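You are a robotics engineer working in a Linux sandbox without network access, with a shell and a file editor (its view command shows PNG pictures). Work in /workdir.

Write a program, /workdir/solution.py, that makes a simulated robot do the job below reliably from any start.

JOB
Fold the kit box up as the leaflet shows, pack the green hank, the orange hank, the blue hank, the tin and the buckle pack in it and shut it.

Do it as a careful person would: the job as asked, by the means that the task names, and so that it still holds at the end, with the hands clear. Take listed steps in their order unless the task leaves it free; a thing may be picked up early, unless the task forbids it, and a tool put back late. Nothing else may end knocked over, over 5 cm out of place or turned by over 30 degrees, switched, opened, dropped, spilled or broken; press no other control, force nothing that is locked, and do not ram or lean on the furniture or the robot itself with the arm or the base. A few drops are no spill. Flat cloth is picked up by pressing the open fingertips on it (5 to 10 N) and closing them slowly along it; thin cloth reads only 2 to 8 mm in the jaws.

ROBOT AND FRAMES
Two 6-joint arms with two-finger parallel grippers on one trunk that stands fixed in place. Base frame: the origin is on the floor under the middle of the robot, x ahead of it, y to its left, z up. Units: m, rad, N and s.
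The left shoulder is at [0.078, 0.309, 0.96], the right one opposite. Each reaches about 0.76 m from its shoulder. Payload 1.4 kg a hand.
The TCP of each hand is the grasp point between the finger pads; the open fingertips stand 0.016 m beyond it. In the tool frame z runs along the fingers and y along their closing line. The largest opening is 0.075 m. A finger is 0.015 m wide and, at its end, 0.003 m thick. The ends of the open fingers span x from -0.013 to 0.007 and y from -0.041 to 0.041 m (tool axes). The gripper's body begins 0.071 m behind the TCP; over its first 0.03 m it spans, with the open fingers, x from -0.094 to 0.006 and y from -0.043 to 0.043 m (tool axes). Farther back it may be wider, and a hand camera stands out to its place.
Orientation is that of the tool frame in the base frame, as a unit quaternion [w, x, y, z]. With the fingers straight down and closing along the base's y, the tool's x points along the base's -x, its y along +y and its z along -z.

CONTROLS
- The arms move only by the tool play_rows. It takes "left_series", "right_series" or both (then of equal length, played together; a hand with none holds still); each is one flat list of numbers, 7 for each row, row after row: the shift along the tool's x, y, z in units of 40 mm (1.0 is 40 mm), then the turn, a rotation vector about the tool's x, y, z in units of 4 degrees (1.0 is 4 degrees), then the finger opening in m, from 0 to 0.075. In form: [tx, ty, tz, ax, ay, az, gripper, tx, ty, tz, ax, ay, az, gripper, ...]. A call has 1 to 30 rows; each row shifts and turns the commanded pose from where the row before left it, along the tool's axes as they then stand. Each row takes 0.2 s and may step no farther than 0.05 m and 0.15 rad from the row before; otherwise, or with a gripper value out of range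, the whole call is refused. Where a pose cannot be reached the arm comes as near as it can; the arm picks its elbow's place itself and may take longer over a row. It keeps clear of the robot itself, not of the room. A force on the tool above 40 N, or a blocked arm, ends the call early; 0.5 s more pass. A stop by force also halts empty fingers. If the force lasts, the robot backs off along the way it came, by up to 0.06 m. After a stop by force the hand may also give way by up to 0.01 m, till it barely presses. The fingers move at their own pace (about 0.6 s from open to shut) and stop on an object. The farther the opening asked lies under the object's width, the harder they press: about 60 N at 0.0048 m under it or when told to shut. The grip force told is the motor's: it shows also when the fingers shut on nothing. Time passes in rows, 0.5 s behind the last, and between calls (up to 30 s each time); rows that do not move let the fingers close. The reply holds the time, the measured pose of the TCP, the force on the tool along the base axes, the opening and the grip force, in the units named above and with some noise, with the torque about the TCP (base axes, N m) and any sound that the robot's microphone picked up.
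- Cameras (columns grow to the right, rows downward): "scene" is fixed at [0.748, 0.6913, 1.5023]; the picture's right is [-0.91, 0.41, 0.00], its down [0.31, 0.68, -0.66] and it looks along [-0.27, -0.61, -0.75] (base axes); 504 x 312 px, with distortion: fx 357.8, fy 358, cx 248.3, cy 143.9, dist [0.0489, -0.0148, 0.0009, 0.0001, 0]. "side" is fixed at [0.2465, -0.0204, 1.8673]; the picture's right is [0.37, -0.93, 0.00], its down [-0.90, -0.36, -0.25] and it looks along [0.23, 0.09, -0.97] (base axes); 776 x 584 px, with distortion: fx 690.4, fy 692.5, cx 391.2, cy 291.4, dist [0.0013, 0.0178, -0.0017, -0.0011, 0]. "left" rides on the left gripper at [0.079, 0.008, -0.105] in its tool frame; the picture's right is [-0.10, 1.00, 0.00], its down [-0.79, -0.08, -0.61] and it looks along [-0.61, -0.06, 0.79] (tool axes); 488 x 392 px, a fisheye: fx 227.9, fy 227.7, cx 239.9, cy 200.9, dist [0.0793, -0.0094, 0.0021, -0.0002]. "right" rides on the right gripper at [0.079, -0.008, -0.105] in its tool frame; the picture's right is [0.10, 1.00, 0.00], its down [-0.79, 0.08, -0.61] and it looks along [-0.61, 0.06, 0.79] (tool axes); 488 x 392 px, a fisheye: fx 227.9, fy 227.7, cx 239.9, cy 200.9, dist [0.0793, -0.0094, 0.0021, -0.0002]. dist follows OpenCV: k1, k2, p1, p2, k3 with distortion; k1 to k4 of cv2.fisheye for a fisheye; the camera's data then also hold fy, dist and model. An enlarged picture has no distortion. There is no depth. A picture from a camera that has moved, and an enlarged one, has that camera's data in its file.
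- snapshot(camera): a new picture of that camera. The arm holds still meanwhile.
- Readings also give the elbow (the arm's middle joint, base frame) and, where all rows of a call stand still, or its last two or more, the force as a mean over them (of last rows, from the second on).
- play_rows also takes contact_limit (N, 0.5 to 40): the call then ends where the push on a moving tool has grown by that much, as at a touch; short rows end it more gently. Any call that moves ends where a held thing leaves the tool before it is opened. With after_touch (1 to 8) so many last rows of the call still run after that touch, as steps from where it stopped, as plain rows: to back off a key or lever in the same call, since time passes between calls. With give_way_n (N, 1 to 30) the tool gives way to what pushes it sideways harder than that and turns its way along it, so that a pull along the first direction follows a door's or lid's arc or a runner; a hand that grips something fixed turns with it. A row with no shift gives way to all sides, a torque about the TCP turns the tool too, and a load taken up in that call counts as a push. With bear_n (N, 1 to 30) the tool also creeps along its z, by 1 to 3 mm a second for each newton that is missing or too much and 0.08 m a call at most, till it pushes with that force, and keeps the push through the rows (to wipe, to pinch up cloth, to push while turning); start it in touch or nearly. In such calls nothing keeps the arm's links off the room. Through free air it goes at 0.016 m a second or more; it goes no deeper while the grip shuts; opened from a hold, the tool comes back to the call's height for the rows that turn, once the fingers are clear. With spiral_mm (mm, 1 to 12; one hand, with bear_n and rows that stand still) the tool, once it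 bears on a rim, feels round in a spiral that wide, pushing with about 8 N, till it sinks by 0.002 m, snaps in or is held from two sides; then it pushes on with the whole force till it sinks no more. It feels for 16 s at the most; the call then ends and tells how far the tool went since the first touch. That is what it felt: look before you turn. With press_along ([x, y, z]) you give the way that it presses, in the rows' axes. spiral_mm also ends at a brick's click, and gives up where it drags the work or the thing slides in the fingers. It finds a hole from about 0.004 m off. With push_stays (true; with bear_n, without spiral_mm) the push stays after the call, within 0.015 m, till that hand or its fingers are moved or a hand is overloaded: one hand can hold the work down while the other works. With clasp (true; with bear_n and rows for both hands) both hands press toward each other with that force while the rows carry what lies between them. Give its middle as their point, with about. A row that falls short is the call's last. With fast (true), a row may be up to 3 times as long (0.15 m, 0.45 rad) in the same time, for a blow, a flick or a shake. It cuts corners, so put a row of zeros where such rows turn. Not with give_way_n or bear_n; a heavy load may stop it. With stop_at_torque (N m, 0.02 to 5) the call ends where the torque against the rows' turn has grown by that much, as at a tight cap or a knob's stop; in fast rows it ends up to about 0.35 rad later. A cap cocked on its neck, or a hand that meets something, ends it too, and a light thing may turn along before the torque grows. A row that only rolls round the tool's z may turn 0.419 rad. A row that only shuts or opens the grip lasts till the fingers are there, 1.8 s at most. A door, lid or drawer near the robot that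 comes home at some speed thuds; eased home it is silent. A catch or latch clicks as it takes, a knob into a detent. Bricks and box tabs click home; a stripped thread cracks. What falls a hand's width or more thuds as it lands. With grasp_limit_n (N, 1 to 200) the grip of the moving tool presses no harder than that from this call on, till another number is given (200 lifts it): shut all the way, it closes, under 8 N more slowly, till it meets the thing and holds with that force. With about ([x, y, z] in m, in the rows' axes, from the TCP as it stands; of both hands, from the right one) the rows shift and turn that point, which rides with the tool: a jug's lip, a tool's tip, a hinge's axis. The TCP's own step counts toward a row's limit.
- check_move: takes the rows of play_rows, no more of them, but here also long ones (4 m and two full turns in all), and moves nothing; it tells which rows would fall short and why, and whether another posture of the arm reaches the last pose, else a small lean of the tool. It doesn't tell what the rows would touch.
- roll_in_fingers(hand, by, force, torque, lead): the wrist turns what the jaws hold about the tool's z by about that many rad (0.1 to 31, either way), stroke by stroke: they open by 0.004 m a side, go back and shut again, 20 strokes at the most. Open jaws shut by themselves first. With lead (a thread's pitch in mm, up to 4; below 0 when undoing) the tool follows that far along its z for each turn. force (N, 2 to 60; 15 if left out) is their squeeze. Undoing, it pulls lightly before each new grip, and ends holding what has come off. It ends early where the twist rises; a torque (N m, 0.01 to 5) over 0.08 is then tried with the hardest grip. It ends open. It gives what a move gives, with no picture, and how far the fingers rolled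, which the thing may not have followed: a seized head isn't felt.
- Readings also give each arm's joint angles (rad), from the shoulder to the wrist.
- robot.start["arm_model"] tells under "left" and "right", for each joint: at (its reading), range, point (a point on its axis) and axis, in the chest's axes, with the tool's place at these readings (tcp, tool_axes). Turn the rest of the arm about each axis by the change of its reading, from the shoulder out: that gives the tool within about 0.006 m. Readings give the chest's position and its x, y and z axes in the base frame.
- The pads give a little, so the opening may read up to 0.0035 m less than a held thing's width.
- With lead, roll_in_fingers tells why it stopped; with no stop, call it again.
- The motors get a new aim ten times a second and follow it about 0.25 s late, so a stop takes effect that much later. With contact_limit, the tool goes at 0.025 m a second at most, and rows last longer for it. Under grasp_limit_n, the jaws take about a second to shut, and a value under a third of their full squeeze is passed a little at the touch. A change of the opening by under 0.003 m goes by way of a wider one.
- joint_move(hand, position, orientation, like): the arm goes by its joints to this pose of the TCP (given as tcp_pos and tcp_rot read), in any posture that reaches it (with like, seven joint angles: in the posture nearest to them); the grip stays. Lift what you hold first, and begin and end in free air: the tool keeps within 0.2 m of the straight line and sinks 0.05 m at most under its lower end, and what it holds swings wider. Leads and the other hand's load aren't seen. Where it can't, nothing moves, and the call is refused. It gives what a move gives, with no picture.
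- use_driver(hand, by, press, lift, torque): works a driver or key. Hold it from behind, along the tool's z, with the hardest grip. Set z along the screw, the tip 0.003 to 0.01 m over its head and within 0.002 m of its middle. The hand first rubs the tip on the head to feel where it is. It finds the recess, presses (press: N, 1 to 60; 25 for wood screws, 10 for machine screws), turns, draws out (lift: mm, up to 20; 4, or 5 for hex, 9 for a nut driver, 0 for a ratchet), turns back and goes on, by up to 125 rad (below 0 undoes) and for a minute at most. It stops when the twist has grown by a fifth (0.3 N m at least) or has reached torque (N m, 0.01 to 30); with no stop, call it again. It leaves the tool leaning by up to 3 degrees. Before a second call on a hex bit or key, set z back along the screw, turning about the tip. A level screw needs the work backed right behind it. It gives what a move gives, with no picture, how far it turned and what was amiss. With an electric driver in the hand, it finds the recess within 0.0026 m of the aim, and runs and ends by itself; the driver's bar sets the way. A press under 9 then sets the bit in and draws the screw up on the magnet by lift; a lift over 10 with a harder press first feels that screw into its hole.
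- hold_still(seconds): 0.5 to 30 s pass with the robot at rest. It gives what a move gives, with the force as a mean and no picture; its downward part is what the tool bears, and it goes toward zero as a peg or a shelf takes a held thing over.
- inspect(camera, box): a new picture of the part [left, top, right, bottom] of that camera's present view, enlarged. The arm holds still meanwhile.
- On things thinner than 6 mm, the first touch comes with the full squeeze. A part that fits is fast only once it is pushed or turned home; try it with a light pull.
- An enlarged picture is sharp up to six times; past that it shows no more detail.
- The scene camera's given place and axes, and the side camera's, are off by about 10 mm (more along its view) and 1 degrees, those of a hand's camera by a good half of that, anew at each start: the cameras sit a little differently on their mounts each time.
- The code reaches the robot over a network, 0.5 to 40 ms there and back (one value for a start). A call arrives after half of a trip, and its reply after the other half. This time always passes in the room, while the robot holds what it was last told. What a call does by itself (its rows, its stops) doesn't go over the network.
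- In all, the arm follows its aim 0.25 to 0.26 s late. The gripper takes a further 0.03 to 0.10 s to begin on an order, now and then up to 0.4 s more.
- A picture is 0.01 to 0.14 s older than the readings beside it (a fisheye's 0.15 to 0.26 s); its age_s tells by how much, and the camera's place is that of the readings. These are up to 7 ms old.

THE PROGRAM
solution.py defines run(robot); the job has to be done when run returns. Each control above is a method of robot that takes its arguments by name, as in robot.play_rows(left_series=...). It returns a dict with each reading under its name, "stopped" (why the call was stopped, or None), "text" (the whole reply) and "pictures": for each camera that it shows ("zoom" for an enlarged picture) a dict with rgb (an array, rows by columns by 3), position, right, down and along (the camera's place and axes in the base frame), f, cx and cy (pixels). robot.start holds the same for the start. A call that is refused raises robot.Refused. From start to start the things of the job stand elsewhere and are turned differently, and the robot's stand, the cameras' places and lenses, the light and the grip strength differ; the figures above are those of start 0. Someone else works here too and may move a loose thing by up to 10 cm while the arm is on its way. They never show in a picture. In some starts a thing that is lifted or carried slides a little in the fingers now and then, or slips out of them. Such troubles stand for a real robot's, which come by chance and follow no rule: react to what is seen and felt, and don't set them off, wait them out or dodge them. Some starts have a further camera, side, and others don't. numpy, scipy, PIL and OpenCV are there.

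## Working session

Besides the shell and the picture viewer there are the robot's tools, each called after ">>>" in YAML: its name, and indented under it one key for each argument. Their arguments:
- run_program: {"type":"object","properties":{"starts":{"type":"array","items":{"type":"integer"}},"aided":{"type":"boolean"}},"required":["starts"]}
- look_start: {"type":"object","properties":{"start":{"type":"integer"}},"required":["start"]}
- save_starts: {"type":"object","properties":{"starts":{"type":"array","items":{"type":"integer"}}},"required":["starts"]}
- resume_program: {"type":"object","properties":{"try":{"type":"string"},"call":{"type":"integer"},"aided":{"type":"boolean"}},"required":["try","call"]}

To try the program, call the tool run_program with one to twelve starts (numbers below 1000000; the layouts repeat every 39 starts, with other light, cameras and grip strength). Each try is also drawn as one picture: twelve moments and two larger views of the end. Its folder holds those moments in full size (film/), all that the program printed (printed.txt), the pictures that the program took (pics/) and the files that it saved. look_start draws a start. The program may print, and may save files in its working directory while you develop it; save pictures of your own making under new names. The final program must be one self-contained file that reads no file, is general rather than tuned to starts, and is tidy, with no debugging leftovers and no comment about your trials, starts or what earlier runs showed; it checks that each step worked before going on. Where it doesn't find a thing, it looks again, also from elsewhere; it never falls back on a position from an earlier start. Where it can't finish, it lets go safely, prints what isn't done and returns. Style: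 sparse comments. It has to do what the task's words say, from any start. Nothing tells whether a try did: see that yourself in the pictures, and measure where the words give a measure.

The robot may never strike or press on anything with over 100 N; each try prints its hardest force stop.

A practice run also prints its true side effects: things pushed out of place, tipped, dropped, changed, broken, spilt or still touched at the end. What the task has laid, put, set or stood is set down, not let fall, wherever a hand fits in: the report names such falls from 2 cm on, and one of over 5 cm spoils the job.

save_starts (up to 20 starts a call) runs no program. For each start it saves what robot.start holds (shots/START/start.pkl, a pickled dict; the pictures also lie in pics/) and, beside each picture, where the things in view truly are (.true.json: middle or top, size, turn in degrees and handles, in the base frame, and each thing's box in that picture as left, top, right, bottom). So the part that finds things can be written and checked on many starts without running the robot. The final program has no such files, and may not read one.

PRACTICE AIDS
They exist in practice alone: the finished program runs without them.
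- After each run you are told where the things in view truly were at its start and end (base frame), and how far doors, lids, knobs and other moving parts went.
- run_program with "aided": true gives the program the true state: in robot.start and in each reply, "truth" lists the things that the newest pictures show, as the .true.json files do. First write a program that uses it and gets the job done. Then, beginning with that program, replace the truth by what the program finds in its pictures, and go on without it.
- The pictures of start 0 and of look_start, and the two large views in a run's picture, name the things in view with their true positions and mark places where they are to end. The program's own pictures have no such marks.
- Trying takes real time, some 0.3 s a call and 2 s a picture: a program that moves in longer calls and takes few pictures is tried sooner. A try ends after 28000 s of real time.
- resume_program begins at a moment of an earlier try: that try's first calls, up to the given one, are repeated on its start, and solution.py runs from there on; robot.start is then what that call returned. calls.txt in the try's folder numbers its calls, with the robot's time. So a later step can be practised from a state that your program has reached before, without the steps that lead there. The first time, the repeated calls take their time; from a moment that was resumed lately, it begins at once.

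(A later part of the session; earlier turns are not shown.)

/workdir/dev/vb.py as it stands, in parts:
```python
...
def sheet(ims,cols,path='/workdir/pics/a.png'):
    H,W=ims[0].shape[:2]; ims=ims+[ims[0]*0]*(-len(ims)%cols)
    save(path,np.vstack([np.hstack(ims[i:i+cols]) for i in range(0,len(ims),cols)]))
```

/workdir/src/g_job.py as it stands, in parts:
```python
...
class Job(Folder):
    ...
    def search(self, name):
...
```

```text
truly, at the start (base frame, m): kit box middle [0.473, -0.064, 0.741], turned -26.0 degrees; green hank middle [0.657, -0.342, 0.75], turned -140.0 degrees; kit box inside top [0.474, -0.062, 0.743], turned -26.0 degrees; orange hank middle [0.524, -0.341, 0.75], turned 86.0 degrees; blue hank middle [0.382, 0.307, 0.75], turned 166.0 degrees; tin middle [0.461, -0.333, 0.749], turned -96.0 degrees; buckle pack middle [0.534, 0.377, 0.749], turned 147.0 degrees; kit box inner wall middle [0.399, -0.214, 0.741], turned to -0.0 degrees (shut 90.0, open 0.0); kit box wall top middle [0.412, -0.187, 0.741], turned to -0.0 degrees (shut 90.0, open 0.0); kit box front wall middle [0.425, -0.16, 0.741], turned to -0.0 degrees (shut 90.0, open 0.0); kit box left back ear middle [0.406, 0.09, 0.741], turned to 0.0 degrees (shut 90.0, open 0.0); kit box left front ear middle [0.311, -0.103, 0.741], turned to -0.0 degrees (shut 90.0, open 0.0); kit box left side middle [0.358, -0.006, 0.741], turned to 0.0 degrees (shut 90.0, open 0.0); kit box left lid wing middle [0.463, 0.181, 0.741], turned to 0.0 degrees (shut 90.0, open 0.0); kit box right front ear middle [0.54, -0.217, 0.741], turned to -0.0 degrees (shut 90.0, open 0.0); kit box back wall middle [0.521, 0.033, 0.741], turned to -0.0 degrees (shut 90.0, open 0.0)
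truly, at the end (base frame, m): kit box middle [0.406, -0.099, 0.741], turned 5.0 degrees; green hank middle [0.334, -0.104, 0.753], turned -82.0 degrees; kit box inside top [0.406, -0.097, 0.743], turned 5.0 degrees; orange hank middle [0.37, -0.1, 0.753], turned 101.0 degrees; blue hank middle [0.407, -0.091, 0.753], turned 89.0 degrees; tin middle [0.459, -0.116, 0.752], turned -31.0 degrees; buckle pack middle [0.455, -0.067, 0.752], turned 94.0 degrees; kit box wall top middle [0.413, -0.177, 0.795], turned to 87.2 degrees (shut 90.0, open 0.0); kit box left front ear middle [0.341, -0.183, 0.768], turned to 89.6 degrees (shut 90.0, open 0.0); kit box front wall middle [0.413, -0.18, 0.768], turned to 89.5 degrees (shut 90.0, open 0.0); kit box inner wall middle [0.413, -0.173, 0.769], turned to 92.0 degrees (shut 90.0, open 0.0); kit box lid flap middle [0.412, -0.169, 0.766], turned to 85.1 degrees (shut 90.0, open 0.0); kit box left side middle [0.305, -0.108, 0.768], turned to 89.7 degrees (shut 90.0, open 0.0); kit box left lid wing middle [0.309, -0.103, 0.771], turned to 90.3 degrees (shut 90.0, open 0.0); kit box lid middle [0.405, -0.092, 0.791], turned to 94.7 degrees (shut 90.0, open 0.0); cord end fuser plug middle [0.38, 0.603, 0.83], turned 180.0 degrees
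truly, parts that move: kit box inner wall turns from 90 (shut) to 0 (open) degrees: -0 at the start, -0 to 123.2 on the way, 92 at the end; kit box wall top turns from 90 (shut) to 0 (open) degrees: -0 at the start, -0 to 89.1 on the way, 87.2 at the end; kit box front wall turns from 90 (shut) to 0 (open) degrees: -0 at the start, -2.7 to 90.6 on the way, 89.5 at the end; kit box left back ear turns from 90 (shut) to 0 (open) degrees: 0 at the start, -73.9 to 172 on the way, 89.8 at the end; kit box left front ear turns from 90 (shut) to 0 (open) degrees: -0 at the start, -73.9 to 172 on the way, 89.6 at the end; kit box left side turns from 90 (shut) to 0 (open) degrees: 0 at the start, 0 to 159.6 on the way, 89.7 at the end; kit box left lid wing turns from 90 (shut) to 0 (open) degrees: 0 at the start, 0 to 172 on the way, 90.3 at the end; kit box right front ear turns from 90 (shut) to 0 (open) degrees: -0 at the start, -70.5 to 172 on the way, 89.6 at the end

start 1150: the program ran to its end; ended at 835 s after 660 calls; force stops 2, the hardest at 40 N; side effects: none; picture: runs/114_start1150/film.png
truly, at the start (base frame, m): kit box middle [0.396, -0.032, 0.741], turned -20.0 degrees; green hank middle [0.255, -0.312, 0.75], turned -61.0 degrees; kit box inside top [0.397, -0.03, 0.743], turned -20.0 degrees; orange hank middle [0.386, -0.33, 0.75], turned -59.0 degrees; blue hank middle [0.388, 0.376, 0.75], turned 176.0 degrees; tin middle [0.502, -0.368, 0.749], turned 22.0 degrees; buckle pack middle [0.301, 0.311, 0.749], turned -38.0 degrees; kit box left back ear middle [0.313, 0.113, 0.741], turned to 0.0 degrees (shut 90.0, open 0.0); kit box left side middle [0.276, 0.012, 0.741], turned to 0.0 degrees (shut 90.0, open 0.0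); kit box back wall middle [0.433, 0.07, 0.741], turned to -0.0 degrees (shut 90.0, open 0.0); kit box left lid wing middle [0.36, 0.21, 0.741], turned to 0.0 degrees (shut 90.0, open 0.0); kit box lid middle [0.469, 0.167, 0.741], turned to 0.0 degrees (shut 90.0, open 0.0); kit box inner wall middle [0.339, -0.189, 0.741], turned to -0.0 degrees (shut 90.0, open 0.0); kit box left front ear middle [0.239, -0.089, 0.741], turned to -0.0 degrees (shut 90.0, open 0.0); kit box wall top middle [0.349, -0.162, 0.741], turned to -0.0 degrees (shut 90.0, open 0.0); kit box front wall middle [0.359, -0.133, 0.741], turned to -0.0 degrees (shut 90.0, open 0.0)
truly, at the end (base frame, m): kit box middle [0.409, -0.072, 0.741], turned 2.0 degrees; green hank middle [0.339, -0.07, 0.753], turned 90.0 degrees; kit box inside top [0.408, -0.071, 0.743], turned 2.0 degrees; orange hank middle [0.371, -0.07, 0.753], turned 96.0 degrees; blue hank middle [0.406, -0.07, 0.753], turned 101.0 degrees; tin middle [0.464, -0.093, 0.752], turned 173.0 degrees; buckle pack middle [0.456, -0.042, 0.752], turned -86.0 degrees; kit box wall top middle [0.411, -0.151, 0.795], turned to 86.5 degrees (shut 90.0, open 0.0); kit box left front ear middle [0.339, -0.153, 0.768], turned to 89.6 degrees (shut 90.0, open 0.0); kit box front wall middle [0.411, -0.154, 0.768], turned to 89.5 degrees (shut 90.0, open 0.0); kit box inner wall middle [0.411, -0.147, 0.769], turned to 92.7 degrees (shut 90.0, open 0.0); kit box lid flap middle [0.411, -0.142, 0.766], turned to 85.1 degrees (shut 90.0, open 0.0); cord end fuser plug middle [0.28, 0.553, 0.83], turned 180.0 degrees; kit box left side middle [0.307, -0.075, 0.768], turned to 89.7 degrees (shut 90.0, open 0.0); kit box left lid wing middle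 [0.312, -0.071, 0.771], turned to 91.2 degrees (shut 90.0, open 0.0); kit box lid middle [0.408, -0.065, 0.791], turned to 94.7 degrees (shut 90.0, open 0.0)
truly, parts that move: kit box left back ear turns from 90 (shut) to 0 (open) degrees: 0 at the start, -43.4 to 172 on the way, 89.5 at the end; kit box left side turns from 90 (shut) to 0 (open) degrees: 0 at the start, 0 to 150.9 on the way, 89.7 at the end; kit box back wall turns from 90 (shut) to 0 (open) degrees: -0 at the start, -1 to 90.6 on the way, 87.8 at the end; kit box left lid wing turns from 90 (shut) to 0 (open) degrees: 0 at the start, 0 to 172 on the way, 91.2 at the end; kit box lid turns from 90 (shut) to 0 (open) degrees: 0 at the start, -8.9 to 94.7 on the way, 94.7 at the end; kit box inner wall turns from 90 (shut) to 0 (open) degrees: -0 at the start, -0 to 123.4 on the way, 92.7 at the end; kit box left front ear turns from 90 (shut) to 0 (open) degrees: -0 at the start, -43.5 to 172 on the way, 89.6 at the end; kit box wall top turns from 90 (shut) to 0 (open) degrees: -0 at the start, -0 to 88 on the way, 86.5 at the end

start 1151: the program ran to its end; ended at 871 s after 672 calls; force stops 1, the hardest at 40 N; side effects: none; picture: runs/114_start1151/film.png
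truly, at the start (base frame, m): kit box middle [0.45, 0.006, 0.741], turned 27.0 degrees; green hank middle [0.388, -0.248, 0.75], turned 111.0 degrees; kit box inside top [0.449, 0.007, 0.743], turned 27.0 degrees; orange hank middle [0.413, -0.368, 0.75], turned 125.0 degrees; blue hank middle [0.474, 0.437, 0.75], turned 51.0 degrees; tin middle [0.52, -0.329, 0.749], turned -40.0 degrees; buckle pack middle [0.624, 0.397, 0.749], turned -2.0 degrees; cord end fuser plug middle [0.38, 0.653, 0.83], turned 180.0 degrees; kit box left side middle [0.336, -0.052, 0.741], turned to 0.0 degrees (shut 90.0, open 0.0); kit box left front ear middle [0.384, -0.148, 0.741], turned to -0.0 degrees (shut 90.0, open 0.0); cord end fuser cord middle [0.379, 0.741, 0.76]; charging pad plug middle [0.1, 0.653, 0.83], turned 180.0 degrees; kit box left back ear middle [0.287, 0.044, 0.741], turned to 0.0 degrees (shut 90.0, open 0.0); kit box lid flap middle [0.31, 0.282, 0.741], turned to 0.0 degrees (shut 90.0, open 0.0); kit box front wall middle [0.499, -0.091, 0.741], turned to -0.0 degrees (shut 90.0, open 0.0); kit box wall top middle [0.513, -0.117, 0.741], turned to -0.0 degrees (shut 90.0, open 0.0)
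truly, at the end (base frame, m): kit box middle [0.408, 0.018, 0.741], turned -3.0 degrees; green hank middle [0.342, 0.023, 0.753], turned 84.0 degrees; kit box inside top [0.408, 0.02, 0.743], turned -3.0 degrees; orange hank middle [0.374, 0.017, 0.753], turned -96.0 degrees; blue hank middle [0.414, 0.018, 0.753], turned -93.0 degrees; tin middle [0.462, -0.012, 0.752], turned 47.0 degrees; buckle pack middle [0.461, 0.049, 0.752], turned -95.0 degrees; kit box left back ear middle [0.34, 0.1, 0.768], turned to 89.7 degrees (shut 90.0, open 0.0); kit box back wall middle [0.413, 0.101, 0.768], turned to 87.8 degrees (shut 90.0, open 0.0); kit box wall top middle [0.404, -0.06, 0.795], turned to 87.2 degrees (shut 90.0, open 0.0); kit box left front ear middle [0.331, -0.056, 0.768], turned to 89.6 degrees (shut 90.0, open 0.0); kit box front wall middle [0.403, -0.064, 0.768], turned to 89.5 degrees (shut 90.0, open 0.0); kit box inner wall middle [0.404, -0.056, 0.769], turned to 92.1 degrees (shut 90.0, open 0.0); kit box right back ear middle [0.484, 0.092, 0.768], turned to 89.6 degrees (shut 90.0, open 0.0); kit box lid flap middle [0.404, -0.052, 0.766], turned to 85.1 degrees (shut 90.0, open 0.0); kit box lid middle [0.408, 0.025, 0.791], turned to 94.6 degrees (shut 90.0, open 0.0)
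truly, parts that move: kit box left side turns from 90 (shut) to 0 (open) degrees: 0 at the start, 0 to 158.7 on the way, 89.1 at the end; kit box left front ear turns from 90 (shut) to 0 (open) degrees: -0 at the start, -71.3 to 172 on the way, 89.6 at the end; kit box left back ear turns from 90 (shut) to 0 (open) degrees: 0 at the start, -71.3 to 172 on the way, 89.7 at the end; kit box lid flap turns from 90 (shut) to 0 (open) degrees: 0 at the start, 0 to 122.9 on the way, 85.1 at the end; kit box front wall turns from 90 (shut) to 0 (open) degrees: -0 at the start, -2.1 to 90.9 on the way, 89.5 at the end; kit box wall top turns from 90 (shut) to 0 (open) degrees: -0 at the start, -0 to 88.9 on the way, 87.2 at the end; kit box lid turns from 90 (shut) to 0 (open) degrees: -0 at the start, -8.7 to 94.7 on the way, 94.6 at the end; kit box right lid wing turns from 90 (shut) to 0 (open) degrees: 0 at the start, 0 to 172 on the way, 93.8 at the end

start 1152: the program ran to its end; ended at 772 s after 589 calls; force stops 1, the hardest at 40 N; side effects: none; picture: runs/114_start1152/film.png
truly, at the start (base frame, m): kit box middle [0.457, -0.035, 0.741], turned -8.0 degrees; green hank middle [0.39, -0.312, 0.75], turned 38.0 degrees; kit box inside top [0.457, -0.033, 0.743], turned -8.0 degrees; orange hank middle [0.287, -0.316, 0.75], turned 91.0 degrees; blue hank middle [0.333, 0.336, 0.75], turned -161.0 degrees; tin middle [0.431, -0.454, 0.749], turned -134.0 degrees; buckle pack middle [0.642, 0.279, 0.749], turned 135.0 degrees; kit box left back ear middle [0.345, 0.09, 0.741], turned to 0.0 degrees (shut 90.0, open 0.0); kit box left side middle [0.33, -0.017, 0.741], turned to 0.0 degrees (shut 90.0, open 0.0); kit box left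 front ear middle [0.315, -0.123, 0.741], turned to -0.0 degrees (shut 90.0, open 0.0); kit box left lid wing middle [0.37, 0.194, 0.741], turned to 0.0 degrees (shut 90.0, open 0.0); kit box inner wall middle [0.434, -0.201, 0.741], turned to -0.0 degrees (shut 90.0, open 0.0); kit box wall top middle [0.438, -0.171, 0.741], turned to -0.0 degrees (shut 90.0, open 0.0); kit box front wall middle [0.442, -0.142, 0.741], turned to -0.0 degrees (shut 90.0, open 0.0); kit box back wall middle [0.472, 0.073, 0.741], turned to -0.0 degrees (shut 90.0, open 0.0); kit box lid middle [0.486, 0.175, 0.741], turned to 0.0 degrees (shut 90.0, open 0.0)
truly, at the end (base frame, m): kit box middle [0.425, -0.06, 0.741], turned 1.0 degrees; green hank middle [0.355, -0.054, 0.753], turned 86.0 degrees; kit box inside top [0.425, -0.059, 0.743], turned 1.0 degrees; orange hank middle [0.391, -0.058, 0.753], turned -86.0 degrees; blue hank middle [0.424, -0.056, 0.753], turned 93.0 degrees; tin middle [0.478, -0.084, 0.752], turned 45.0 degrees; buckle pack middle [0.474, -0.03, 0.752], turned 94.0 degrees; kit box wall top middle [0.426, -0.139, 0.795], turned to 87.6 degrees (shut 90.0, open 0.0); kit box left front ear middle [0.354, -0.139, 0.768], turned to 89.6 degrees (shut 90.0, open 0.0); kit box front wall middle [0.426, -0.142, 0.768], turned to 89.5 degrees (shut 90.0, open 0.0); kit box inner wall middle [0.426, -0.135, 0.769], turned to 91.7 degrees (shut 90.0, open 0.0); kit box lid flap middle [0.426, -0.13, 0.766], turned to 85.1 degrees (shut 90.0, open 0.0); cord end fuser plug middle [0.33, 0.603, 0.83], turned 180.0 degrees; kit box left side middle [0.323, -0.061, 0.768], turned to 89.7 degrees (shut 90.0, open 0.0); kit box left lid wing middle [0.328, -0.057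, 0.771], turned to 90.2 degrees (shut 90.0, open 0.0); kit box lid middle [0.425, -0.053, 0.791], turned to 94.7 degrees (shut 90.0, open 0.0)
truly, parts that move: kit box left back ear turns from 90 (shut) to 0 (open) degrees: 0 at the start, -73.7 to 172.1 on the way, 89.7 at the end; kit box left side turns from 90 (shut) to 0 (open) degrees: 0 at the start, 0 to 159.5 on the way, 89.7 at the end; kit box left front ear turns from 90 (shut) to 0 (open) degrees: -0 at the start, -73.8 to 172 on the way, 89.6 at the end; kit box left lid wing turns from 90 (shut) to 0 (open) degrees: 0 at the start, 0 to 172 on the way, 90.2 at the end; kit box inner wall turns from 90 (shut) to 0 (open) degrees: -0 at the start, -0 to 122.8 on the way, 91.7 at the end; kit box wall top turns from 90 (shut) to 0 (open) degrees: -0 at the start, -0 to 88.8 on the way, 87.6 at the end; kit box front wall turns from 90 (shut) to 0 (open) degrees: -0 at the start, -2.5 to 90.6 on the way, 89.5 at the end; kit box back wall turns from 90 (shut) to 0 (open) degrees: -0 at the start, -1 to 90.6 on the way, 87.8 at the end

start 1153: the program ran to its end; ended at 770 s after 591 calls; force stops 1, the hardest at 40 N; side effects: none; picture: runs/114_start1153/film.png
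truly, at the start (base frame, m): kit box middle [0.399, -0.056, 0.741], turned 18.0 degrees; green hank middle [0.297, -0.331, 0.75], turned 141.0 degrees; kit box inside top [0.398, -0.054, 0.743], turned 18.0 degrees; orange hank middle [0.549, -0.323, 0.75], turned 26.0 degrees; blue hank middle [0.431, 0.336, 0.75], turned 78.0 degrees; tin middle [0.454, -0.368, 0.749], turned 132.0 degrees; buckle pack middle [0.535, 0.252, 0.749], turned 128.0 degrees; cord end fuser plug middle [0.33, 0.603, 0.83], turned 180.0 degrees; kit box left front ear middle [0.311, -0.198, 0.741], turned to -0.0 degrees (shut 90.0, open 0.0); kit box wall top middle [0.442, -0.187, 0.741], turned to -0.0 degrees (shut 90.0, open 0.0); kit box inner wall middle [0.451, -0.215, 0.741], turned to -0.0 degrees (shut 90.0, open 0.0); kit box front wall middle [0.433, -0.159, 0.741], turned to -0.0 degrees (shut 90.0, open 0.0); kit box left side middle [0.277, -0.096, 0.741], turned to 0.0 degrees (shut 90.0, open 0.0); kit box lid flap middle [0.303, 0.238, 0.741], turned to 0.0 degrees (shut 90.0, open 0.0); cord end fuser cord middle [0.329, 0.691, 0.76]; kit box left back ear middle [0.244, 0.006, 0.741], turned to 0.0 degrees (shut 90.0, open 0.0)
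truly, at the end (base frame, m): kit box middle [0.42, -0.099, 0.741], turned 5.0 degrees; green hank middle [0.352, -0.101, 0.753], turned -85.0 degrees; kit box inside top [0.42, -0.097, 0.743], turned 5.0 degrees; orange hank middle [0.385, -0.099, 0.753], turned 94.0 degrees; blue hank middle [0.416, -0.087, 0.753], turned 87.0 degrees; tin middle [0.476, -0.117, 0.752], turned -163.0 degrees; buckle pack middle [0.466, -0.063, 0.752], turned 95.0 degrees; kit box left front ear middle [0.355, -0.184, 0.768], turned to 89.6 degrees (shut 90.0, open 0.0); kit box wall top middle [0.427, -0.177, 0.795], turned to 86.8 degrees (shut 90.0, open 0.0); kit box front wall middle [0.428, -0.18, 0.768], turned to 89.5 degrees (shut 90.0, open 0.0); kit box inner wall middle [0.427, -0.173, 0.769], turned to 92.4 degrees (shut 90.0, open 0.0); kit box lid flap middle [0.427, -0.169, 0.766], turned to 85.1 degrees (shut 90.0, open 0.0); kit box left side middle [0.319, -0.109, 0.768], turned to 89.7 degrees (shut 90.0, open 0.0); kit box left lid wing middle [0.323, -0.104, 0.771], turned to 89.8 degrees (shut 90.0, open 0.0); kit box lid middle [0.419, -0.092, 0.791], turned to 94.7 degrees (shut 90.0, open 0.0); cord end fuser plug middle [0.33, 0.603, 0.83], turned 180.0 degrees
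truly, parts that move: kit box left front ear turns from 90 (shut) to 0 (open) degrees: -0 at the start, -39.2 to 172 on the way, 89.6 at the end; kit box wall top turns from 90 (shut) to 0 (open) degrees: -0 at the start, -0 to 87.9 on the way, 86.8 at the end; kit box inner wall turns from 90 (shut) to 0 (open) degrees: -0 at the start, -1.4 to 123.1 on the way, 92.4 at the end; kit box front wall turns from 90 (shut) to 0 (open) degrees: -0 at the start, -2.2 to 90.7 on the way, 89.5 at the end; kit box left side turns from 90 (shut) to 0 (open) degrees: 0 at the start, 0 to 151.4 on the way, 89.7 at the end; kit box lid flap turns from 90 (shut) to 0 (open) degrees: 0 at the start, 0 to 124.9 on the way, 85.1 at the end; kit box left back ear turns from 90 (shut) to 0 (open) degrees: 0 at the start, -39.5 to 172.1 on the way, 89.7 at the end; kit box lid turns from 90 (shut) to 0 (open) degrees: -0 at the start, -6 to 94.7 on the way, 94.7 at the end

start 1154: the program ran to its end; ended at 774 s after 596 calls; force stops 0; side effects: none; picture: runs/114_start1154/film.png
truly, at the start (base frame, m): kit box middle [0.397, -0.071, 0.741], turned -26.0 degrees; green hank middle [0.329, -0.434, 0.75], turned 127.0 degrees; kit box inside top [0.397, -0.07, 0.743], turned -26.0 degrees; orange hank middle [0.567, -0.283, 0.75], turned 9.0 degrees; blue hank middle [0.264, 0.249, 0.75], turned 22.0 degrees; tin middle [0.402, -0.346, 0.749], turned 166.0 degrees; buckle pack middle [0.359, 0.414, 0.749], turned 114.0 degrees; kit box left back ear middle [0.328, 0.081, 0.741], turned to 0.0 degrees (shut 90.0, open 0.0); kit box inner wall middle [0.324, -0.222, 0.741], turned to -0.0 degrees (shut 90.0, open 0.0); kit box wall top middle [0.337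, -0.196, 0.741], turned to -0.0 degrees (shut 90.0, open 0.0); kit box front wall middle [0.35, -0.169, 0.741], turned to -0.0 degrees (shut 90.0, open 0.0); kit box left lid wing middle [0.384, 0.173, 0.741], turned to 0.0 degrees (shut 90.0, open 0.0); kit box left side middle [0.281, -0.016, 0.741], turned to 0.0 degrees (shut 90.0, open 0.0); kit box back wall middle [0.444, 0.026, 0.741], turned to -0.0 degrees (shut 90.0, open 0.0); kit box right front ear middle [0.465, -0.224, 0.741], turned to -0.0 degrees (shut 90.0, open 0.0); kit box left front ear middle [0.235, -0.113, 0.741], turned to -0.0 degrees (shut 90.0, open 0.0)
truly, at the end (base frame, m): kit box middle [0.408, -0.057, 0.741], turned -5.0 degrees; green hank middle [0.329, -0.434, 0.75], turned 127.0 degrees; kit box inside top [0.408, -0.055, 0.743], turned -5.0 degrees; orange hank middle [0.567, -0.283, 0.75], turned 9.0 degrees; blue hank middle [0.264, 0.249, 0.75], turned 22.0 degrees; tin middle [0.402, -0.346, 0.749], turned 166.0 degrees; buckle pack middle [0.359, 0.414, 0.749], turned 114.0 degrees; kit box lid flap middle [0.436, 0.235, 0.805], turned to 45.0 degrees (shut 90.0, open 0.0); kit box left lid wing middle [0.331, 0.156, 0.798], turned to 91.3 degrees (shut 90.0, open 0.0); kit box wall top middle [0.401, -0.135, 0.795], turned to 86.6 degrees (shut 90.0, open 0.0); kit box lid middle [0.427, 0.146, 0.777], turned to -20.5 degrees (shut 90.0, open 0.0); kit box left front ear middle [0.329, -0.128, 0.769], turned to 89.6 degrees (shut 90.0, open 0.0); kit box front wall middle [0.401, -0.139, 0.768], turned to 89.5 degrees (shut 90.0, open 0.0); kit box inner wall middle [0.401, -0.132, 0.769], turned to 92.6 degrees (shut 90.0, open 0.0); cord end fuser plug middle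 [0.28, 0.553, 0.83], turned 180.0 degrees; kit box right lid wing middle [0.524, 0.138, 0.798], turned to 90.2 degrees (shut 90.0, open 0.0)
truly, parts that move: kit box left back ear turns from 90 (shut) to 0 (open) degrees: 0 at the start, -35.7 to 172 on the way, 94 at the end; kit box inner wall turns from 90 (shut) to 0 (open) degrees: -0 at the start, -0 to 123.6 on the way, 92.6 at the end; kit box wall top turns from 90 (shut) to 0 (open) degrees: -0 at the start, -0 to 87.6 on the way, 86.6 at the end; kit box front wall turns from 90 (shut) to 0 (open) degrees: -0 at the start, -5.1 to 90.8 on the way, 89.5 at the end; kit box left lid wing turns from 90 (shut) to 0 (open) degrees: 0 at the start, 0 to 172 on the way, 91.3 at the end; kit box left side turns from 90 (shut) to 0 (open) degrees: 0 at the start, 0 to 148.8 on the way, 89 at the end; kit box back wall turns from 90 (shut) to 0 (open) degrees: -0 at the start, -1.3 to 67.2 on the way, 28.3 at the end; kit box right front ear turns from 90 (shut) to 0 (open) degrees: -0 at the start, -32.5 to 172 on the way, 89.6 at the end
```

```bash
cd /workdir; python3 dev/sm.py 114 | cut -c1-700; grep -n "KEEP flap" -A400 runs/114_start1154/log.txt | python3 -c "
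import sys,re
for l in sys.stdin:
    l=l.strip()
    l=re.sub(r\"'(front wall|wall top|inner wall|left front ear|right front ear|left side|right side)': -?\d+,? ?\",'',l)
    print(l[:330].replace(\"'\",''))
" | head -70
```

```text
114_start1143 bent[sss]58#51 rs[Sssoo]146#117 <stop@156  row 8 (right hand):  40 N > ls[sso]208#161 lfe[tw]234#181 rfe[tw]268#208 lbe[tw]303#236 rbe[tw]339#265 lifte[L]361#280 tray[R]405#305 lw[so]438#328 rw[sso]483#360 flap[sso]534#399 raise[U]554#413 gh[p]578#433 oh[p]599#450 bh[p]629#473 tin[p]653#492 bp[p]678#512 packe[]682#517 <ALL DONE@721> D end 724 

114_start1144 <stop@31  row 16 (left hand):  40 N > bent[ssss]82#70 ls[pSsssssoSo]254#195 <stop@264  row 13 (right hand):  40 N > rs[sso]316#238 lfe[tw]354#268 rfe[tw]379#288 lbe[tw]418#320 rbe[tw]450#344 lifte[L]471#358 tray[R]516#383 lw[ssso]578#427 <TROUBLE raise the right wing the robot is in its own way@605> rw[ssso]640#473 flap[sso]689#507 raise[U]708#521 gh[p]736#541 oh[p]764#563 bh[ppp]801#600 tin[p]826#621 bp[p]847#638 packe[]851#643 <ALL DONE@889> D end 892 

114_start1145 bent[sss]61#55 rs[Sssssoo]180#139 <stop@201  row 8 (right hand):  40 N > ls[ssoo]254#192 lfe[tw]286#216 rfe[tw]319#243 lbe[tw]354#271 rbe[tw]388#299 lifte[L]410#313 tray[R]437#331 <stop@486  row 11 (left hand): the held thing left the tool> lw[sssso]516#386 rw[sso]563#420 flap[ssso]623#462 raise[U]643#476 gh[p]666#495 oh[p]690#514 bh[p]712#531 tin[p]736#552 bp[p]760#573 packe[]764#578 <ALL DONE@803> D end 806 

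114_start1146 bent[ssss]70#57 <stop@89  row 15 (right hand):  40 N > rs[Ssssso]174#132 ls[sso]229#170 lfe[tw]254#190 rfe[tw]284#216 lbe[tw]320#244 rbe[tw]363#278 lifte[L]386#293 tray[R]421#314 lw[sso]465#346 <TROUBLE raise the right wing no way to reach the right wing@465> rw[SsssSo]549#408 flap[sso]596#441 raise[U]616#455 gh[p]641#475 oh[ppp]680#510 bh[p]703#528 tin[p]726#547 bp[p]750#567 packe[]754#572 <ALL DONE@795> D end 798 

114_start1147 bent[ssss]70#59 <stop@104  row 10 (right hand):  40 N > <stop@106 WHY ['right hand out of reach, approached as far as the arm can: row 1> <TROUBLE raise the right side an arm fell short of its aim@106> <stop@106 WHY ['left hand out of reach, approached as far as the arm can: row 9 > <TROUBLE raise the right side the robot is in its own way@106> rs[Ssso]165#145 ls[sso]221#183 lfe[tw]246#207 rfe[tw]283#237 lbe[tw]322#267 rbe[tw]356#295 lifte[L]378#309 tray[R]414#330 lw[sso]460#362 rw[ssso]526#409 flap[sso]573#442 raise[U]593#456 gh[p]620#476 oh[p]642#495 bh[p]663#513 tin[p]685#532 bp[pp]712#558 packe[]715#563 <ALL DONE@755> D end 758 

114_start1148 bent[sss]55#48 <stop@76  row 16 (right hand):  40 N > rs[Sssso]150#114 ls[sSsoo]231#171 lfe[tw]255#191 rfe[tw]294#221 lbe[tw]332#251 rbe[tw]366#280 lifte[oL]405#307 tray[R]450#333 lw[Sssso]520#383 rw[sssso]598#438 flap[sso]646#471 raise[U]666#485 gh[p]692#503 oh[p]711#519 bh[p]735#539 tin[p]757#556 <stop@757 WHY ["left hand out of reach, approached as far as the arm can: row 4 > <TROUBLE pack the things an arm fell short of its aim@757> bp[pp]800#596 packe[]804#601 <ALL DONE@845> D end 848 

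114_start1149 <stop@26  row 8 (right hand):  40 N > bent[ssssSs]102#83 rs[ssso]172#133 <stop@181  row 8 (right hand):  40 N > ls[sso]232#176 lfe[tw]266#204 rfe[tw]298#230 lbe[tw]336#258 rbe[tw]370#286 lifte[L]392#300 tray[R]420#318 lw[sso]465#350 rw[Sssso]538#403 flap[sso]585#436 raise[U]605#450 gh[p]629#468 oh[p]653#487 bh[p]676#506 tin[p]698#523 bp[p]721#541 packe[]724#546 <ALL DONE@765> D end 768 

114_start1150 <TROUBLE bend the inner wall the robot is in its own way@66> bent[sssssSs]104#86 <stop@112  row 17 (right hand):  40 N > <TROUBLE raise the right side the box is not as expected@127> rs[sSso]175#143 <stop@197  row 12 (right hand):  40 N > ls[ssso]247#194 lfe[tw]278#218 rfe[tow]328#259 lbe[tw]363#287 rbe[tw]397#315 lifte[L]420#329 tray[R]455#350 lw[ssso]516#392 <TROUBLE raise the right wing the robot is in its own way@567> <TROUBLE raise the right wing the robot is in its own way@567> rw[Sssso]596#473 flap[sso]644#506 raise[U]663#520 gh[p]687#537 oh[p]709#553 bh[p]731#572 tin[p]753#589 bp[ppp]789#624 packe[]792#629 <ALL DONE@832> D end 835 

114_start1151 bent[sss]59#51 rs[Ssso]131#101 ls[ssoo]203#150 lfe[tw]235#174 rfe[tw]268#200 lbe[tw]305#228 rbe[tw]341#258 lifte[L]364#272 <TROUBLE close the front wall the robot is in its own way@364> tray[R]409#303 <stop@464  row 11 (right hand): the arm was blocked (hand on something outside)> <TROUBLE raise the left wing stopped in row 11 (right hand): the arm was blocked (hand on something outside); t@464> lw[Sssso]505#375 <TROUBLE raise the right wing the robot is in its own way@560> <stop@560  row 11 (right hand): the arm was blocked (hand on something outside)> <TROUBLE raise the right wing stopped in row 11 (right hand): the arm was blocked (hand on something outside); @560> <TROUBLE 

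114_start1152 bent[ssss]68#58 rs[Ssssso]162#126 ls[ssoo]232#175 lfe[tw]263#199 rfe[tw]295#226 lbe[tw]332#256 rbe[tw]364#283 lifte[L]386#297 tray[R]414#315 <stop@437  row 8 (left hand):  40 N > lw[sso]466#352 rw[sso]515#388 flap[ssso]574#430 raise[U]593#444 gh[p]617#463 oh[ppp]659#500 bh[p]681#519 tin[p]704#535 bp[p]726#553 packe[]730#558 <ALL DONE@768> D end 772 

114_start1153 bent[ssssSSs]106#87 rs[sso]161#128 <stop@197  row 8 (right hand):  40 N > ls[ssso]234#182 lfe[tw]259#202 rfe[tw]288#228 lbe[tw]324#256 rbe[tw]359#285 lifte[L]381#300 tray[R]417#322 lw[ssso]475#363 rw[sso]526#398 flap[sso]573#431 raise[U]593#445 gh[p]618#463 oh[ppp]657#502 bh[p]681#520 tin[p]702#537 bp[p]724#555 packe[]727#560 <ALL DONE@766> D end 770 

114_start1154 bent[ssssSSs]104#87 rs[sso]157#126 ls[sso]211#163 lfe[tw]241#187 rfe[tow]293#230 lbe[tw]329#258 rbe[tw]364#288 lifte[L]385#302 tray[R]420#323 lw[sso]464#355 rw[sso]514#393 flap[so]550#418 <GAVE UP could not raise the lid@762> UUUUUUUUU end 774 

262:550 KEEP flap L tip 0 341 56 | miss -0 -2 5 | F 0 -1 -1 | w 0.0 g 37 R tip -9 159 -1 | miss 9 2 4 | F -2 -2 19 | w 0.0 g 38 {lid flap: 56, left back ear: 94, left lid wing: 96, right back ear: 95, right lid wing: 96, } [(0.42, -0.044, -12.0, 0)]
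263:keep KEEP flap t 549.8 call 418
264-  look 99 right 0.89 {flap: 57, left back ear: 96, left wing: 96, right back ear: 96, right wing: 96} [422.177 -42.839 348.005]
265-  look 100 left 0.99 {flap: 57, left back ear: 96, left wing: 96, right back ear: 96, right wing: 96} [420.53  -44.244 347.768]
266-raise left (-1, -1, -25)
267-567 up True L tip -104 152 127 | miss 8 -36 18 | F -6 6 -8 | w 2.3 g 46 R tip -4 -25 1 | miss 5 5 2 | F -0 -0 22 | w 0.0 g 38 {left lid wing: 92, lid: -28, } [(0.417, -0.048, -10.0, 2)]
268-  look 101 left 0.86 {back wall: 20, lid: -11, flap: 57, left back ear: 96, left wing: 96, right back ear: 96, right wing: 96} [421.568 -45.383 348.658]
269-gauge left back ear 96 47
270-  look 102 left 0.99 {back wall: 20, lid: -12, flap: 43, left back ear: 96, left wing: 92, right back ear: 96, right wing: 96} [420.313 -45.826 348.441]
271-gauge right back ear 96 41
272-  look 103 left 0.99 {back wall: 20, lid: -12, flap: 43, left back ear: 96, left wing: 92, right back ear: 96, right wing: 96} [420.162 -45.959 348.41 ]
273-  look 104 right 0.87 {back wall: 20, lid: -12, flap: 43, left back ear: 96, left wing: 92, right back ear: 96, right wing: 96} [420.207 -45.537 348.417]
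274-  look 105 left 0.97 {back wall: 20, lid: -12, flap: 45, left back ear: 96, left wing: 92, right back ear: 96, right wing: 96} [421.981 -45.07  348.581]
275-raise left (-1, 1, -25)
276-591 up True L tip -101 142 137 | miss 5 -26 8 | F -3 6 -7 | w 2.1 g 51 R tip -7 -23 2 | miss 5 0 1 | F 2 -1 22 | w 0.0 g 38 {left lid wing: 91, lid: -30, } [(0.418, -0.048, -10.0, 3)]
277-  look 106 left 0.99 {back wall: 23, lid: -13, flap: 45, left back ear: 96, left wing: 92, right back ear: 96, right wing: 96} [420.509 -46.09  349.525]
278-gauge left back ear 96 51
279-  look 107 left 0.97 {back wall: 23, lid: -13, flap: 45, left back ear: 96, left wing: 92, right back ear: 96, right wing: 96} [418.135 -47.186 349.315]
280-gauge right back ear 96 38
281-  look 108 left 0.97 {back wall: 23, lid: -13, flap: 44, left back ear: 96, left wing: 92, right back ear: 96, right wing: 96} [417.865 -47.461 349.302]
282-  look 109 right 0.83 {back wall: 23, lid: -13, flap: 44, left back ear: 96, left wing: 92, right back ear: 96, right wing: 96} [417.935 -46.786 349.342]
283-  look 110 left 0.94 {back wall: 23, lid: -13, flap: 45, left back ear: 96, left wing: 92, right back ear: 96, right wing: 96} [419.475 -46.736 349.441]
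284-raise left (-1, 1, -10)
285-615 up True L tip -105 139 139 | miss 8 -23 6 | F -3 7 -8 | w 2.3 g 51 R tip 35 -28 3 | miss 9 5 -0 | F 0 -3 22 | w 0.0 g 38 {left lid wing: 88, lid: -32, right back ear: 95, } [(0.413, -0.052, -7.0, 3)]
286-  look 111 left 1.00 {back wall: 26, lid: -16, flap: 45, left back ear: 96, left wing: 92, right back ear: 96, right wing: 96} [417.794 -48.951 350.705]
287-gauge left back ear 96 48
288-  look 112 left 0.99 {back wall: 26, lid: -16, flap: 45, left back ear: 96, left wing: 92, right back ear: 96, right wing: 96} [417.49  -48.395 350.831]
289-gauge right back ear 96 40
290-  look 113 left 0.99 {back wall: 25, lid: -16, flap: 45, left back ear: 96, left wing: 92, right back ear: 96, right wing: 96} [417.442 -48.224 350.879]
291-  look 114 right 0.94 {back wall: 25, lid: -16, flap: 45, left back ear: 96, left wing: 92, right back ear: 96, right wing: 96} [417.143 -48.569 350.855]
292-  look 115 left 0.94 {back wall: 25, lid: -16, flap: 45, left back ear: 96, left wing: 92, right back ear: 96, right wing: 96} [417.553 -48.547 350.761]
293-raise left (-1, 1, -25)
294-639 up True L tip -101 139 135 | miss 4 -23 9 | F -3 6 -7 | w 1.9 g 51 R tip -4 -22 -1 | miss 4 -0 4 | F -1 -1 21 | w 0.0 g 38 {left lid wing: 91, lid: -32} [(0.414, -0.051, -8.0, 1)]
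295-  look 116 left 0.97 {back wall: 26, lid: -14, flap: 45, left back ear: 96, left wing: 92, right back ear: 96, right wing: 96} [416.741 -49.609 351.547]
296-gauge left back ear 96 61
297-  look 117 left 0.98 {back wall: 26, lid: -14, flap: 45, left back ear: 96, left wing: 92, right back ear: 96, right wing: 96} [414.413 -50.401 351.296]
298-gauge right back ear 96 35
299-  look 118 left 0.99 {back wall: 26, lid: -14, flap: 45, left back ear: 96, left wing: 92, right back ear: 96, right wing: 96} [414.175 -50.624 351.276]
300-  look 119 right 0.85 {back wall: 26, lid: -14, flap: 45, left back ear: 96, left wing: 92, right back ear: 96, right wing: 96} [414.235 -50.66  351.295]
301-  look 120 left 0.98 {back wall: 26, lid: -14, flap: 45, left back ear: 96, left wing: 92, right back ear: 96, right wing: 96} [415.727 -50.135 351.536]
302-raise left (-1, -1, -25)
303-663 up True L tip -101 141 132 | miss 5 -24 12 | F -3 5 -7 | w 2.1 g 51 R tip -6 -23 -2 | miss 5 -0 5 | F 0 0 20 | w 0.0 g 38 {left lid wing: 91, lid: -30} [(0.412, -0.052, -7.0, 0)]
304-  look 121 left 1.00 {back wall: 26, lid: -14, flap: 45, left back ear: 96, left wing: 92, right back ear: 96, right wing: 96} [414.438 -51.797 352.519]
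305-gauge left back ear 96 62
306-  look 122 left 0.99 {back wall: 26, lid: -14, flap: 45, left back ear: 96, left wing: 92, right back ear: 96, right wing: 96} [412.867 -51.765 352.27 ]
307-gauge right back ear 93 31
308-  look 123 left 0.98 {back wall: 26, lid: -14, flap: 45, left back ear: 96, left wing: 92, right back ear: 96, right wing: 96} [412.669 -51.746 352.234]
309-  look 124 right 0.91 {back wall: 27, lid: -14, flap: 45, left back ear: 96, left wing: 92, right back ear: 96, right wing: 96} [412.784 -51.317 352.28 ]
310-  look 125 left 0.97 {back wall: 27, lid: -14, flap: 45, left back ear: 96, left wing: 92, right back ear: 96, right wing: 96} [414.593 -50.961 352.422]
311-raise left (-1, 1, -10)
312-687 up True L tip -104 139 139 | miss 8 -22 6 | F -4 6 -7 | w 2.1 g 51 R tip 38 -26 2 | miss 6 3 1 | F 1 -2 23 | w 0.0 g 38 {left lid wing: 89, lid: -33, right back ear: 95, } [(0.408, -0.056, -5.0, 3)]
313-  look 126 left 1.00 {back wall: 27, lid: -16, flap: 45, left back ear: 96, left wing: 92, right back ear: 96, right wing: 96} [411.699 -53.285 353.476]
314-gauge left back ear 96 59
315-  look 127 left 0.98 {back wall: 27, lid: -16, flap: 45, left back ear: 96, left wing: 92, right back ear: 96, right wing: 96} [412.343 -52.687 353.672]
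316-gauge right back ear 96 31
317-  look 128 left 0.99 {back wall: 27, lid: -16, flap: 45, left back ear: 96, left wing: 92, right back ear: 96, right wing: 96} [412.411 -52.592 353.714]
318-  look 129 right 0.88 {back wall: 27, lid: -16, flap: 45, left back ear: 96, left wing: 92, right back ear: 96, right wing: 96} [412.138 -52.43  353.694]
319-  look 130 left 0.93 {back wall: 27, lid: -16, flap: 45, left back ear: 96, left wing: 92, right back ear: 96, right wing: 96} [412.364 -53.037 353.605]
320-raise left (-1, 1, -25)
321-711 up True L tip -100 142 135 | miss 3 -25 9 | F -4 6 -8 | w 2.0 g 51 R tip -7 -23 1 | miss 7 1 2 | F -0 -1 23 | w 0.0 g 38 {left lid wing: 91, lid: -34} [(0.41, -0.055, -6.0, 1)]
322-  look 131 left 0.96 {back wall: 27, lid: -17, flap: 45, left back ear: 96, left wing: 92, right back ear: 96, right wing: 96} [411.827 -52.813 354.171]
323-gauge left back ear 96 67
324-  look 132 left 0.96 {back wall: 27, lid: -17, flap: 45, left back ear: 96, left wing: 92, right back ear: 96, right wing: 96} [409.727 -53.765 353.922]
325-gauge right back ear 96 31
326-  look 133 left 0.96 {back wall: 27, lid: -17, flap: 45, left back ear: 96, left wing: 92, right back ear: 96, right wing: 96} [409.522 -54.023 353.893]
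327-  look 134 right 0.91 {back wall: 27, lid: -17, flap: 45, left back ear: 96, left wing: 92, right back ear: 96, right wing: 96} [409.74  -53.783 353.93 ]
328-  look 135 left 0.97 {back wall: 27, lid: -17, flap: 45, left back ear: 96, left wing: 92, right back ear: 96, right wing: 96} [411.366 -53.993 354.111]
329-raise left (1, -1, -25)
330-736 up True L tip 97 149 130 | miss -2 -32 15 | F -6 5 -6 | w 2.2 g 52 R tip -49 -21 -1 | miss 3 -1 4 | F -1 -0 21 | w 0.0 g 38 {right lid wing: 90, left back ear: 94, lid: -36, back wall: 67} [(0.41, -0.056, -6.0, 0)]
331-  look 136 left 0.96 {back wall: 28, lid: -16, flap: 45, left back ear: 96, left wing: 92, right back ear: 96, right wing: 96} [411.553 -54.79  353.736]
```

```bash
cd /workdir; python3 - <<'E'
import glob,re
for d in sorted(glob.glob('runs/1[01]*_start*')):
    try: L=open(d+'/log.txt').read().split('\n')
    except: continue
    n=0
    for i,l in enumerate(L):
        if l.startswith('raise '):
            u=next((x for x in L[i+1:i+4] if ' up ' in x),None)
            if not u: continue
            h=l.split()[1][0].upper()
            m=re.search(h+r' tip (\S+ \S+ \S+) \| miss (\S+ \S+ \S+) \| F (\S+ \S+ \S+) \| w (\S+) g (\S+)',u)
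            lk=next((x for x in L[i+2:i+6] if 'look' in x),'')
            g=lambda s,k:(re.search(r"'%s': (-?\d+)"%k,s) or [0,'.'])[1]
            kp=next((x for x in L[i+2:i+5] if 'KEEP raised' in x),'')
            n+=1
            if n<3: print(d[10:].replace('start',''),l[6:].replace(' ','').ljust(16),u.split()[2][0],'tip',m[2-1].ljust(13),'miss',m[2].ljust(10),'g',m[5],'| up lid',g(u,'lid'),'back',g(u,'back wall'),'| seen',g(lk,'back wall'),g(lk,'lid'),g(lk,'flap'),'| true',g(kp,'back wall'),g(kp,'lid'),g(kp,'lid flap'))
E
```

```text
tart117 left(-1,1,-25)   L tip -97 140 139   miss 3 -23 6    g 37 | up lid -7 back . | seen 20 -2 57 | true . . .
tart142 left(-1,1,-25)   L tip -97 135 138   miss 3 -18 6    g 34 | up lid -6 back . | seen 20 -1 57 | true . . .
tart149 right(1,1,-25)   L tip 97 133 138    miss -3 -17 7   g 36 | up lid -5 back . | seen 20 . 58 | true . . .
tart159 left(-1,1,-25)   L tip -100 159 143  miss 6 -42 2    g 50 | up lid 20 back . | seen 6 2 58 | true . . .
tart159 left(-1,1,-25)   L tip -97 145 142   miss 6 -28 3    g 50 | up lid -7 back . | seen 23 -3 56 | true . . .
tart160 left(-1,1,-25)   L tip -100 142 139  miss 6 -25 6    g 37 | up lid -8 back . | seen 19 -2 59 | true . . .
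tart161 left(-1,1,-25)   L tip -98 157 140   miss 7 -39 5    g 31 | up lid 42 back . | seen 8 2 58 | true . . .
tart161 left(-1,1,-10)   L tip -103 158 153  miss 12 -40 -9  g 36 | up lid 36 back . | seen 24 -10 55 | true . . .
tart163 left(-1,1,-25)   L tip -100 143 142  miss 6 -26 2    g 37 | up lid -8 back . | seen 16 . 57 | true . . .
tart165 left(-1,1,-25)   L tip -100 162 143  miss 6 -45 1    g 52 | up lid 8 back . | seen 12 -2 57 | true . . .
tart165 left(-1,1,-25)   L tip -101 144 139  miss 5 -28 5    g 52 | up lid -12 back . | seen 18 . 56 | true . . .
tart180 left(-1,1,-25)   L tip -101 152 141  miss 7 -35 3    g 54 | up lid -10 back . | seen 17 -1 58 | true . . .
tart189 left(-1,1,-25)   L tip -100 144 138  miss 6 -27 7    g 37 | up lid -8 back . | seen 19 . 58 | true . . .
tart166 left(-1,1,-25)   T tip -98 144 139   miss 4 -27 6    g 54 | up lid -11 back . | seen 19 -1 61 | true . . .
tart167 left(-1,1,-25)   T tip -99 144 139   miss 5 -27 6    g 52 | up lid -10 back . | seen 18 . 58 | true . . .
tart168 left(-1,1,-25)   T tip -97 140 137   miss 3 -23 7    g 35 | up lid -7 back . | seen 20 . 57 | true . . .
tart170 left(-1,1,-25)   T tip -99 137 138   miss 5 -21 6    g 35 | up lid -5 back . | seen 20 -2 58 | true . . .
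tart199 left(-1,1,-25)   T tip -99 137 139   miss 5 -20 5    g 36 | up lid -7 back . | seen 20 -2 63 | true . . .
tart200 left(-1,1,-25)   T tip -99 139 140   miss 5 -23 5    g 35 | up lid -7 back . | seen 18 . 59 | true . . .
tart232 left(-1,1,-25)   T tip -98 147 141   miss 4 -30 4    g 52 | up lid -12 back . | seen 17 . 60 | true . . .
tart243 left(-1,1,-25)   T tip -101 147 139  miss 6 -31 5    g 52 | up lid -10 back . | seen 18 -2 57 | true . . .
tart249 left(-1,1,-25)   T tip -100 153 141  miss 5 -37 4    g 53 | up lid -15 back . | seen 16 . 56 | true . . .
tart250 left(-1,1,-25)   T tip -96 148 136   miss 0 -31 9    g 52 | up lid -11 back . | seen 18 . 60 | true . . .
tart252 left(-1,1,-25)   T tip -99 143 141   miss 4 -26 4    g 36 | up lid -8 back . | seen 17 -1 57 | true . . .
tart253 left(-1,1,-25)   F tip -107 157 143  miss 12 -41 2   g 53 | up lid -13 back . | seen 12 . 56 | true . . .
tart253 left(-1,1,-25)   T tip -106 148 139  miss 10 -32 5   g 40 | up lid -11 back . | seen 16 . 56 | true . . .
tart254 left(-1,1,-25)   T tip -100 140 138  miss 4 -23 6    g 34 | up lid -7 back . | seen 20 -2 58 | true . . .
tart255 left(-1,1,-25)   T tip -98 140 139   miss 3 -23 6    g 37 | up lid -7 back . | seen 19 . 58 | true . . .
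tart256 left(-1,1,-25)   T tip -103 145 139  miss 8 -28 5    g 37 | up lid -8 back . | seen 17 . 30 | true . . .
tart1045 left(-1,1,-25)   T tip -98 144 137   miss 4 -27 8    g 53 | up lid -8 back . | seen 18 . 55 | true . . .
tart1084 left(-1,1,-25)   T tip -98 153 139   miss 3 -37 6    g 52 | up lid -12 back . | seen 19 -2 58 | true . . .
tart1089 right(1,1,-25)   T tip 101 139 138   miss -6 -22 6   g 35 | up lid -7 back . | seen 19 -1 59 | true . . .
tart1045 left(-1,1,-25)   T tip -97 140 142   miss 3 -23 2    g 52 | up lid -10 back . | seen 17 . 58 | true . . .
tart1050 right(1,1,-25)   T tip 99 141 135    miss -6 -24 10  g 35 | up lid -7 back . | seen 20 . 60 | true . . .
tart166 left(-1,1,-25)   T tip -97 143 142   miss 1 -27 3    g 49 | up lid -9 back . | seen 19 -2 55 | true . . .
tart253 left(-1,1,-25)   F tip -107 154 142  miss 11 -37 3   g 54 | up lid -13 back . | seen 13 -1 61 | true . . .
tart253 left(-1,1,-25)   T tip -106 150 142  miss 9 -34 3    g 52 | up lid -16 back . | seen 15 -1 59 | true . . .
tart1127 left(-1,1,-25)   T tip -101 143 137  miss 6 -26 7    g 37 | up lid -8 back . | seen 18 -1 58 | true . . .
tart1128 right(1,1,-25)   T tip 100 145 138   miss -5 -29 6   g 35 | up lid -8 back . | seen 17 . 58 | true . . .
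tart1135 left(-1,1,-25)   T tip -102 138 137  miss 6 -22 7    g 36 | up lid -7 back . | seen 20 -2 60 | true . . .
tart1139 left(-1,1,-25)   T tip -100 138 139  miss 4 -21 6    g 35 | up lid -7 back . | seen 20 -2 57 | true . . .
tart1143 left(-1,1,-25)   T tip -101 139 140  miss 6 -22 5    g 35 | up lid -6 back . | seen 19 -1 57 | true . . .
tart1144 right(1,1,-25)   T tip 96 135 140    miss 1 -19 5    g 39 | up lid -7 back . | seen 19 . 61 | true . . .
tart1145 left(-1,1,-25)   T tip -98 133 139   miss 3 -17 5    g 36 | up lid -5 back . | seen 19 -1 58 | true . . .
tart1146 left(-1,1,-25)   T tip -101 146 139  miss 5 -29 5    g 53 | up lid -10 back . | seen 18 -1 57 | true . . .
tart1147 left(-1,1,-25)   T tip -99 144 136   miss 3 -28 9    g 52 | up lid -9 back . | seen 19 . 56 | true . . .
tart1148 left(-1,1,-25)   T tip -96 134 137   miss 0 -17 8    g 34 | up lid -6 back . | seen 20 . 55 | true . . .
tart1149 left(-1,1,-25)   T tip -100 141 137  miss 4 -25 7    g 36 | up lid -7 back . | seen 20 -1 59 | true . . .
tart1150 left(-1,1,-25)   T tip -104 150 141  miss 8 -33 4    g 53 | up lid -9 back . | seen 15 -2 57 | true . . .
tart1151 left(-1,1,-10)   T tip -104 135 143  miss 9 -19 1    g 34 | up lid -9 back . | seen 18 . 63 | true 19 . .
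tart1152 left(-1,1,-25)   T tip -100 135 139  miss 4 -19 6    g 37 | up lid -6 back . | seen 18 . 59 | true . . .
tart1153 left(-1,1,-25)   T tip -98 138 140   miss 2 -22 5    g 37 | up lid -6 back . | seen 19 -2 58 | true . . .
tart1154 left(-1,-1,-25)  T tip -104 152 127  miss 8 -36 18   g 46 | up lid -28 back . | seen 20 -11 57 | true . . .
tart1154 left(-1,1,-25)   T tip -101 142 137  miss 5 -26 8    g 51 | up lid -30 back . | seen 23 -13 45 | true . . .
```

```bash
cd /workdir; python3 - <<'E'
import cv2,numpy as np
ims=[cv2.putText(cv2.imread('runs/114_start1154/my/%03d.png'%n),str(n),(5,20),0,.6,(0,255,0),2) for n in (100,101,102)]
cv2.imwrite('my/sheet.png',np.hstack(ims))
E
```

```text
(no output)
```

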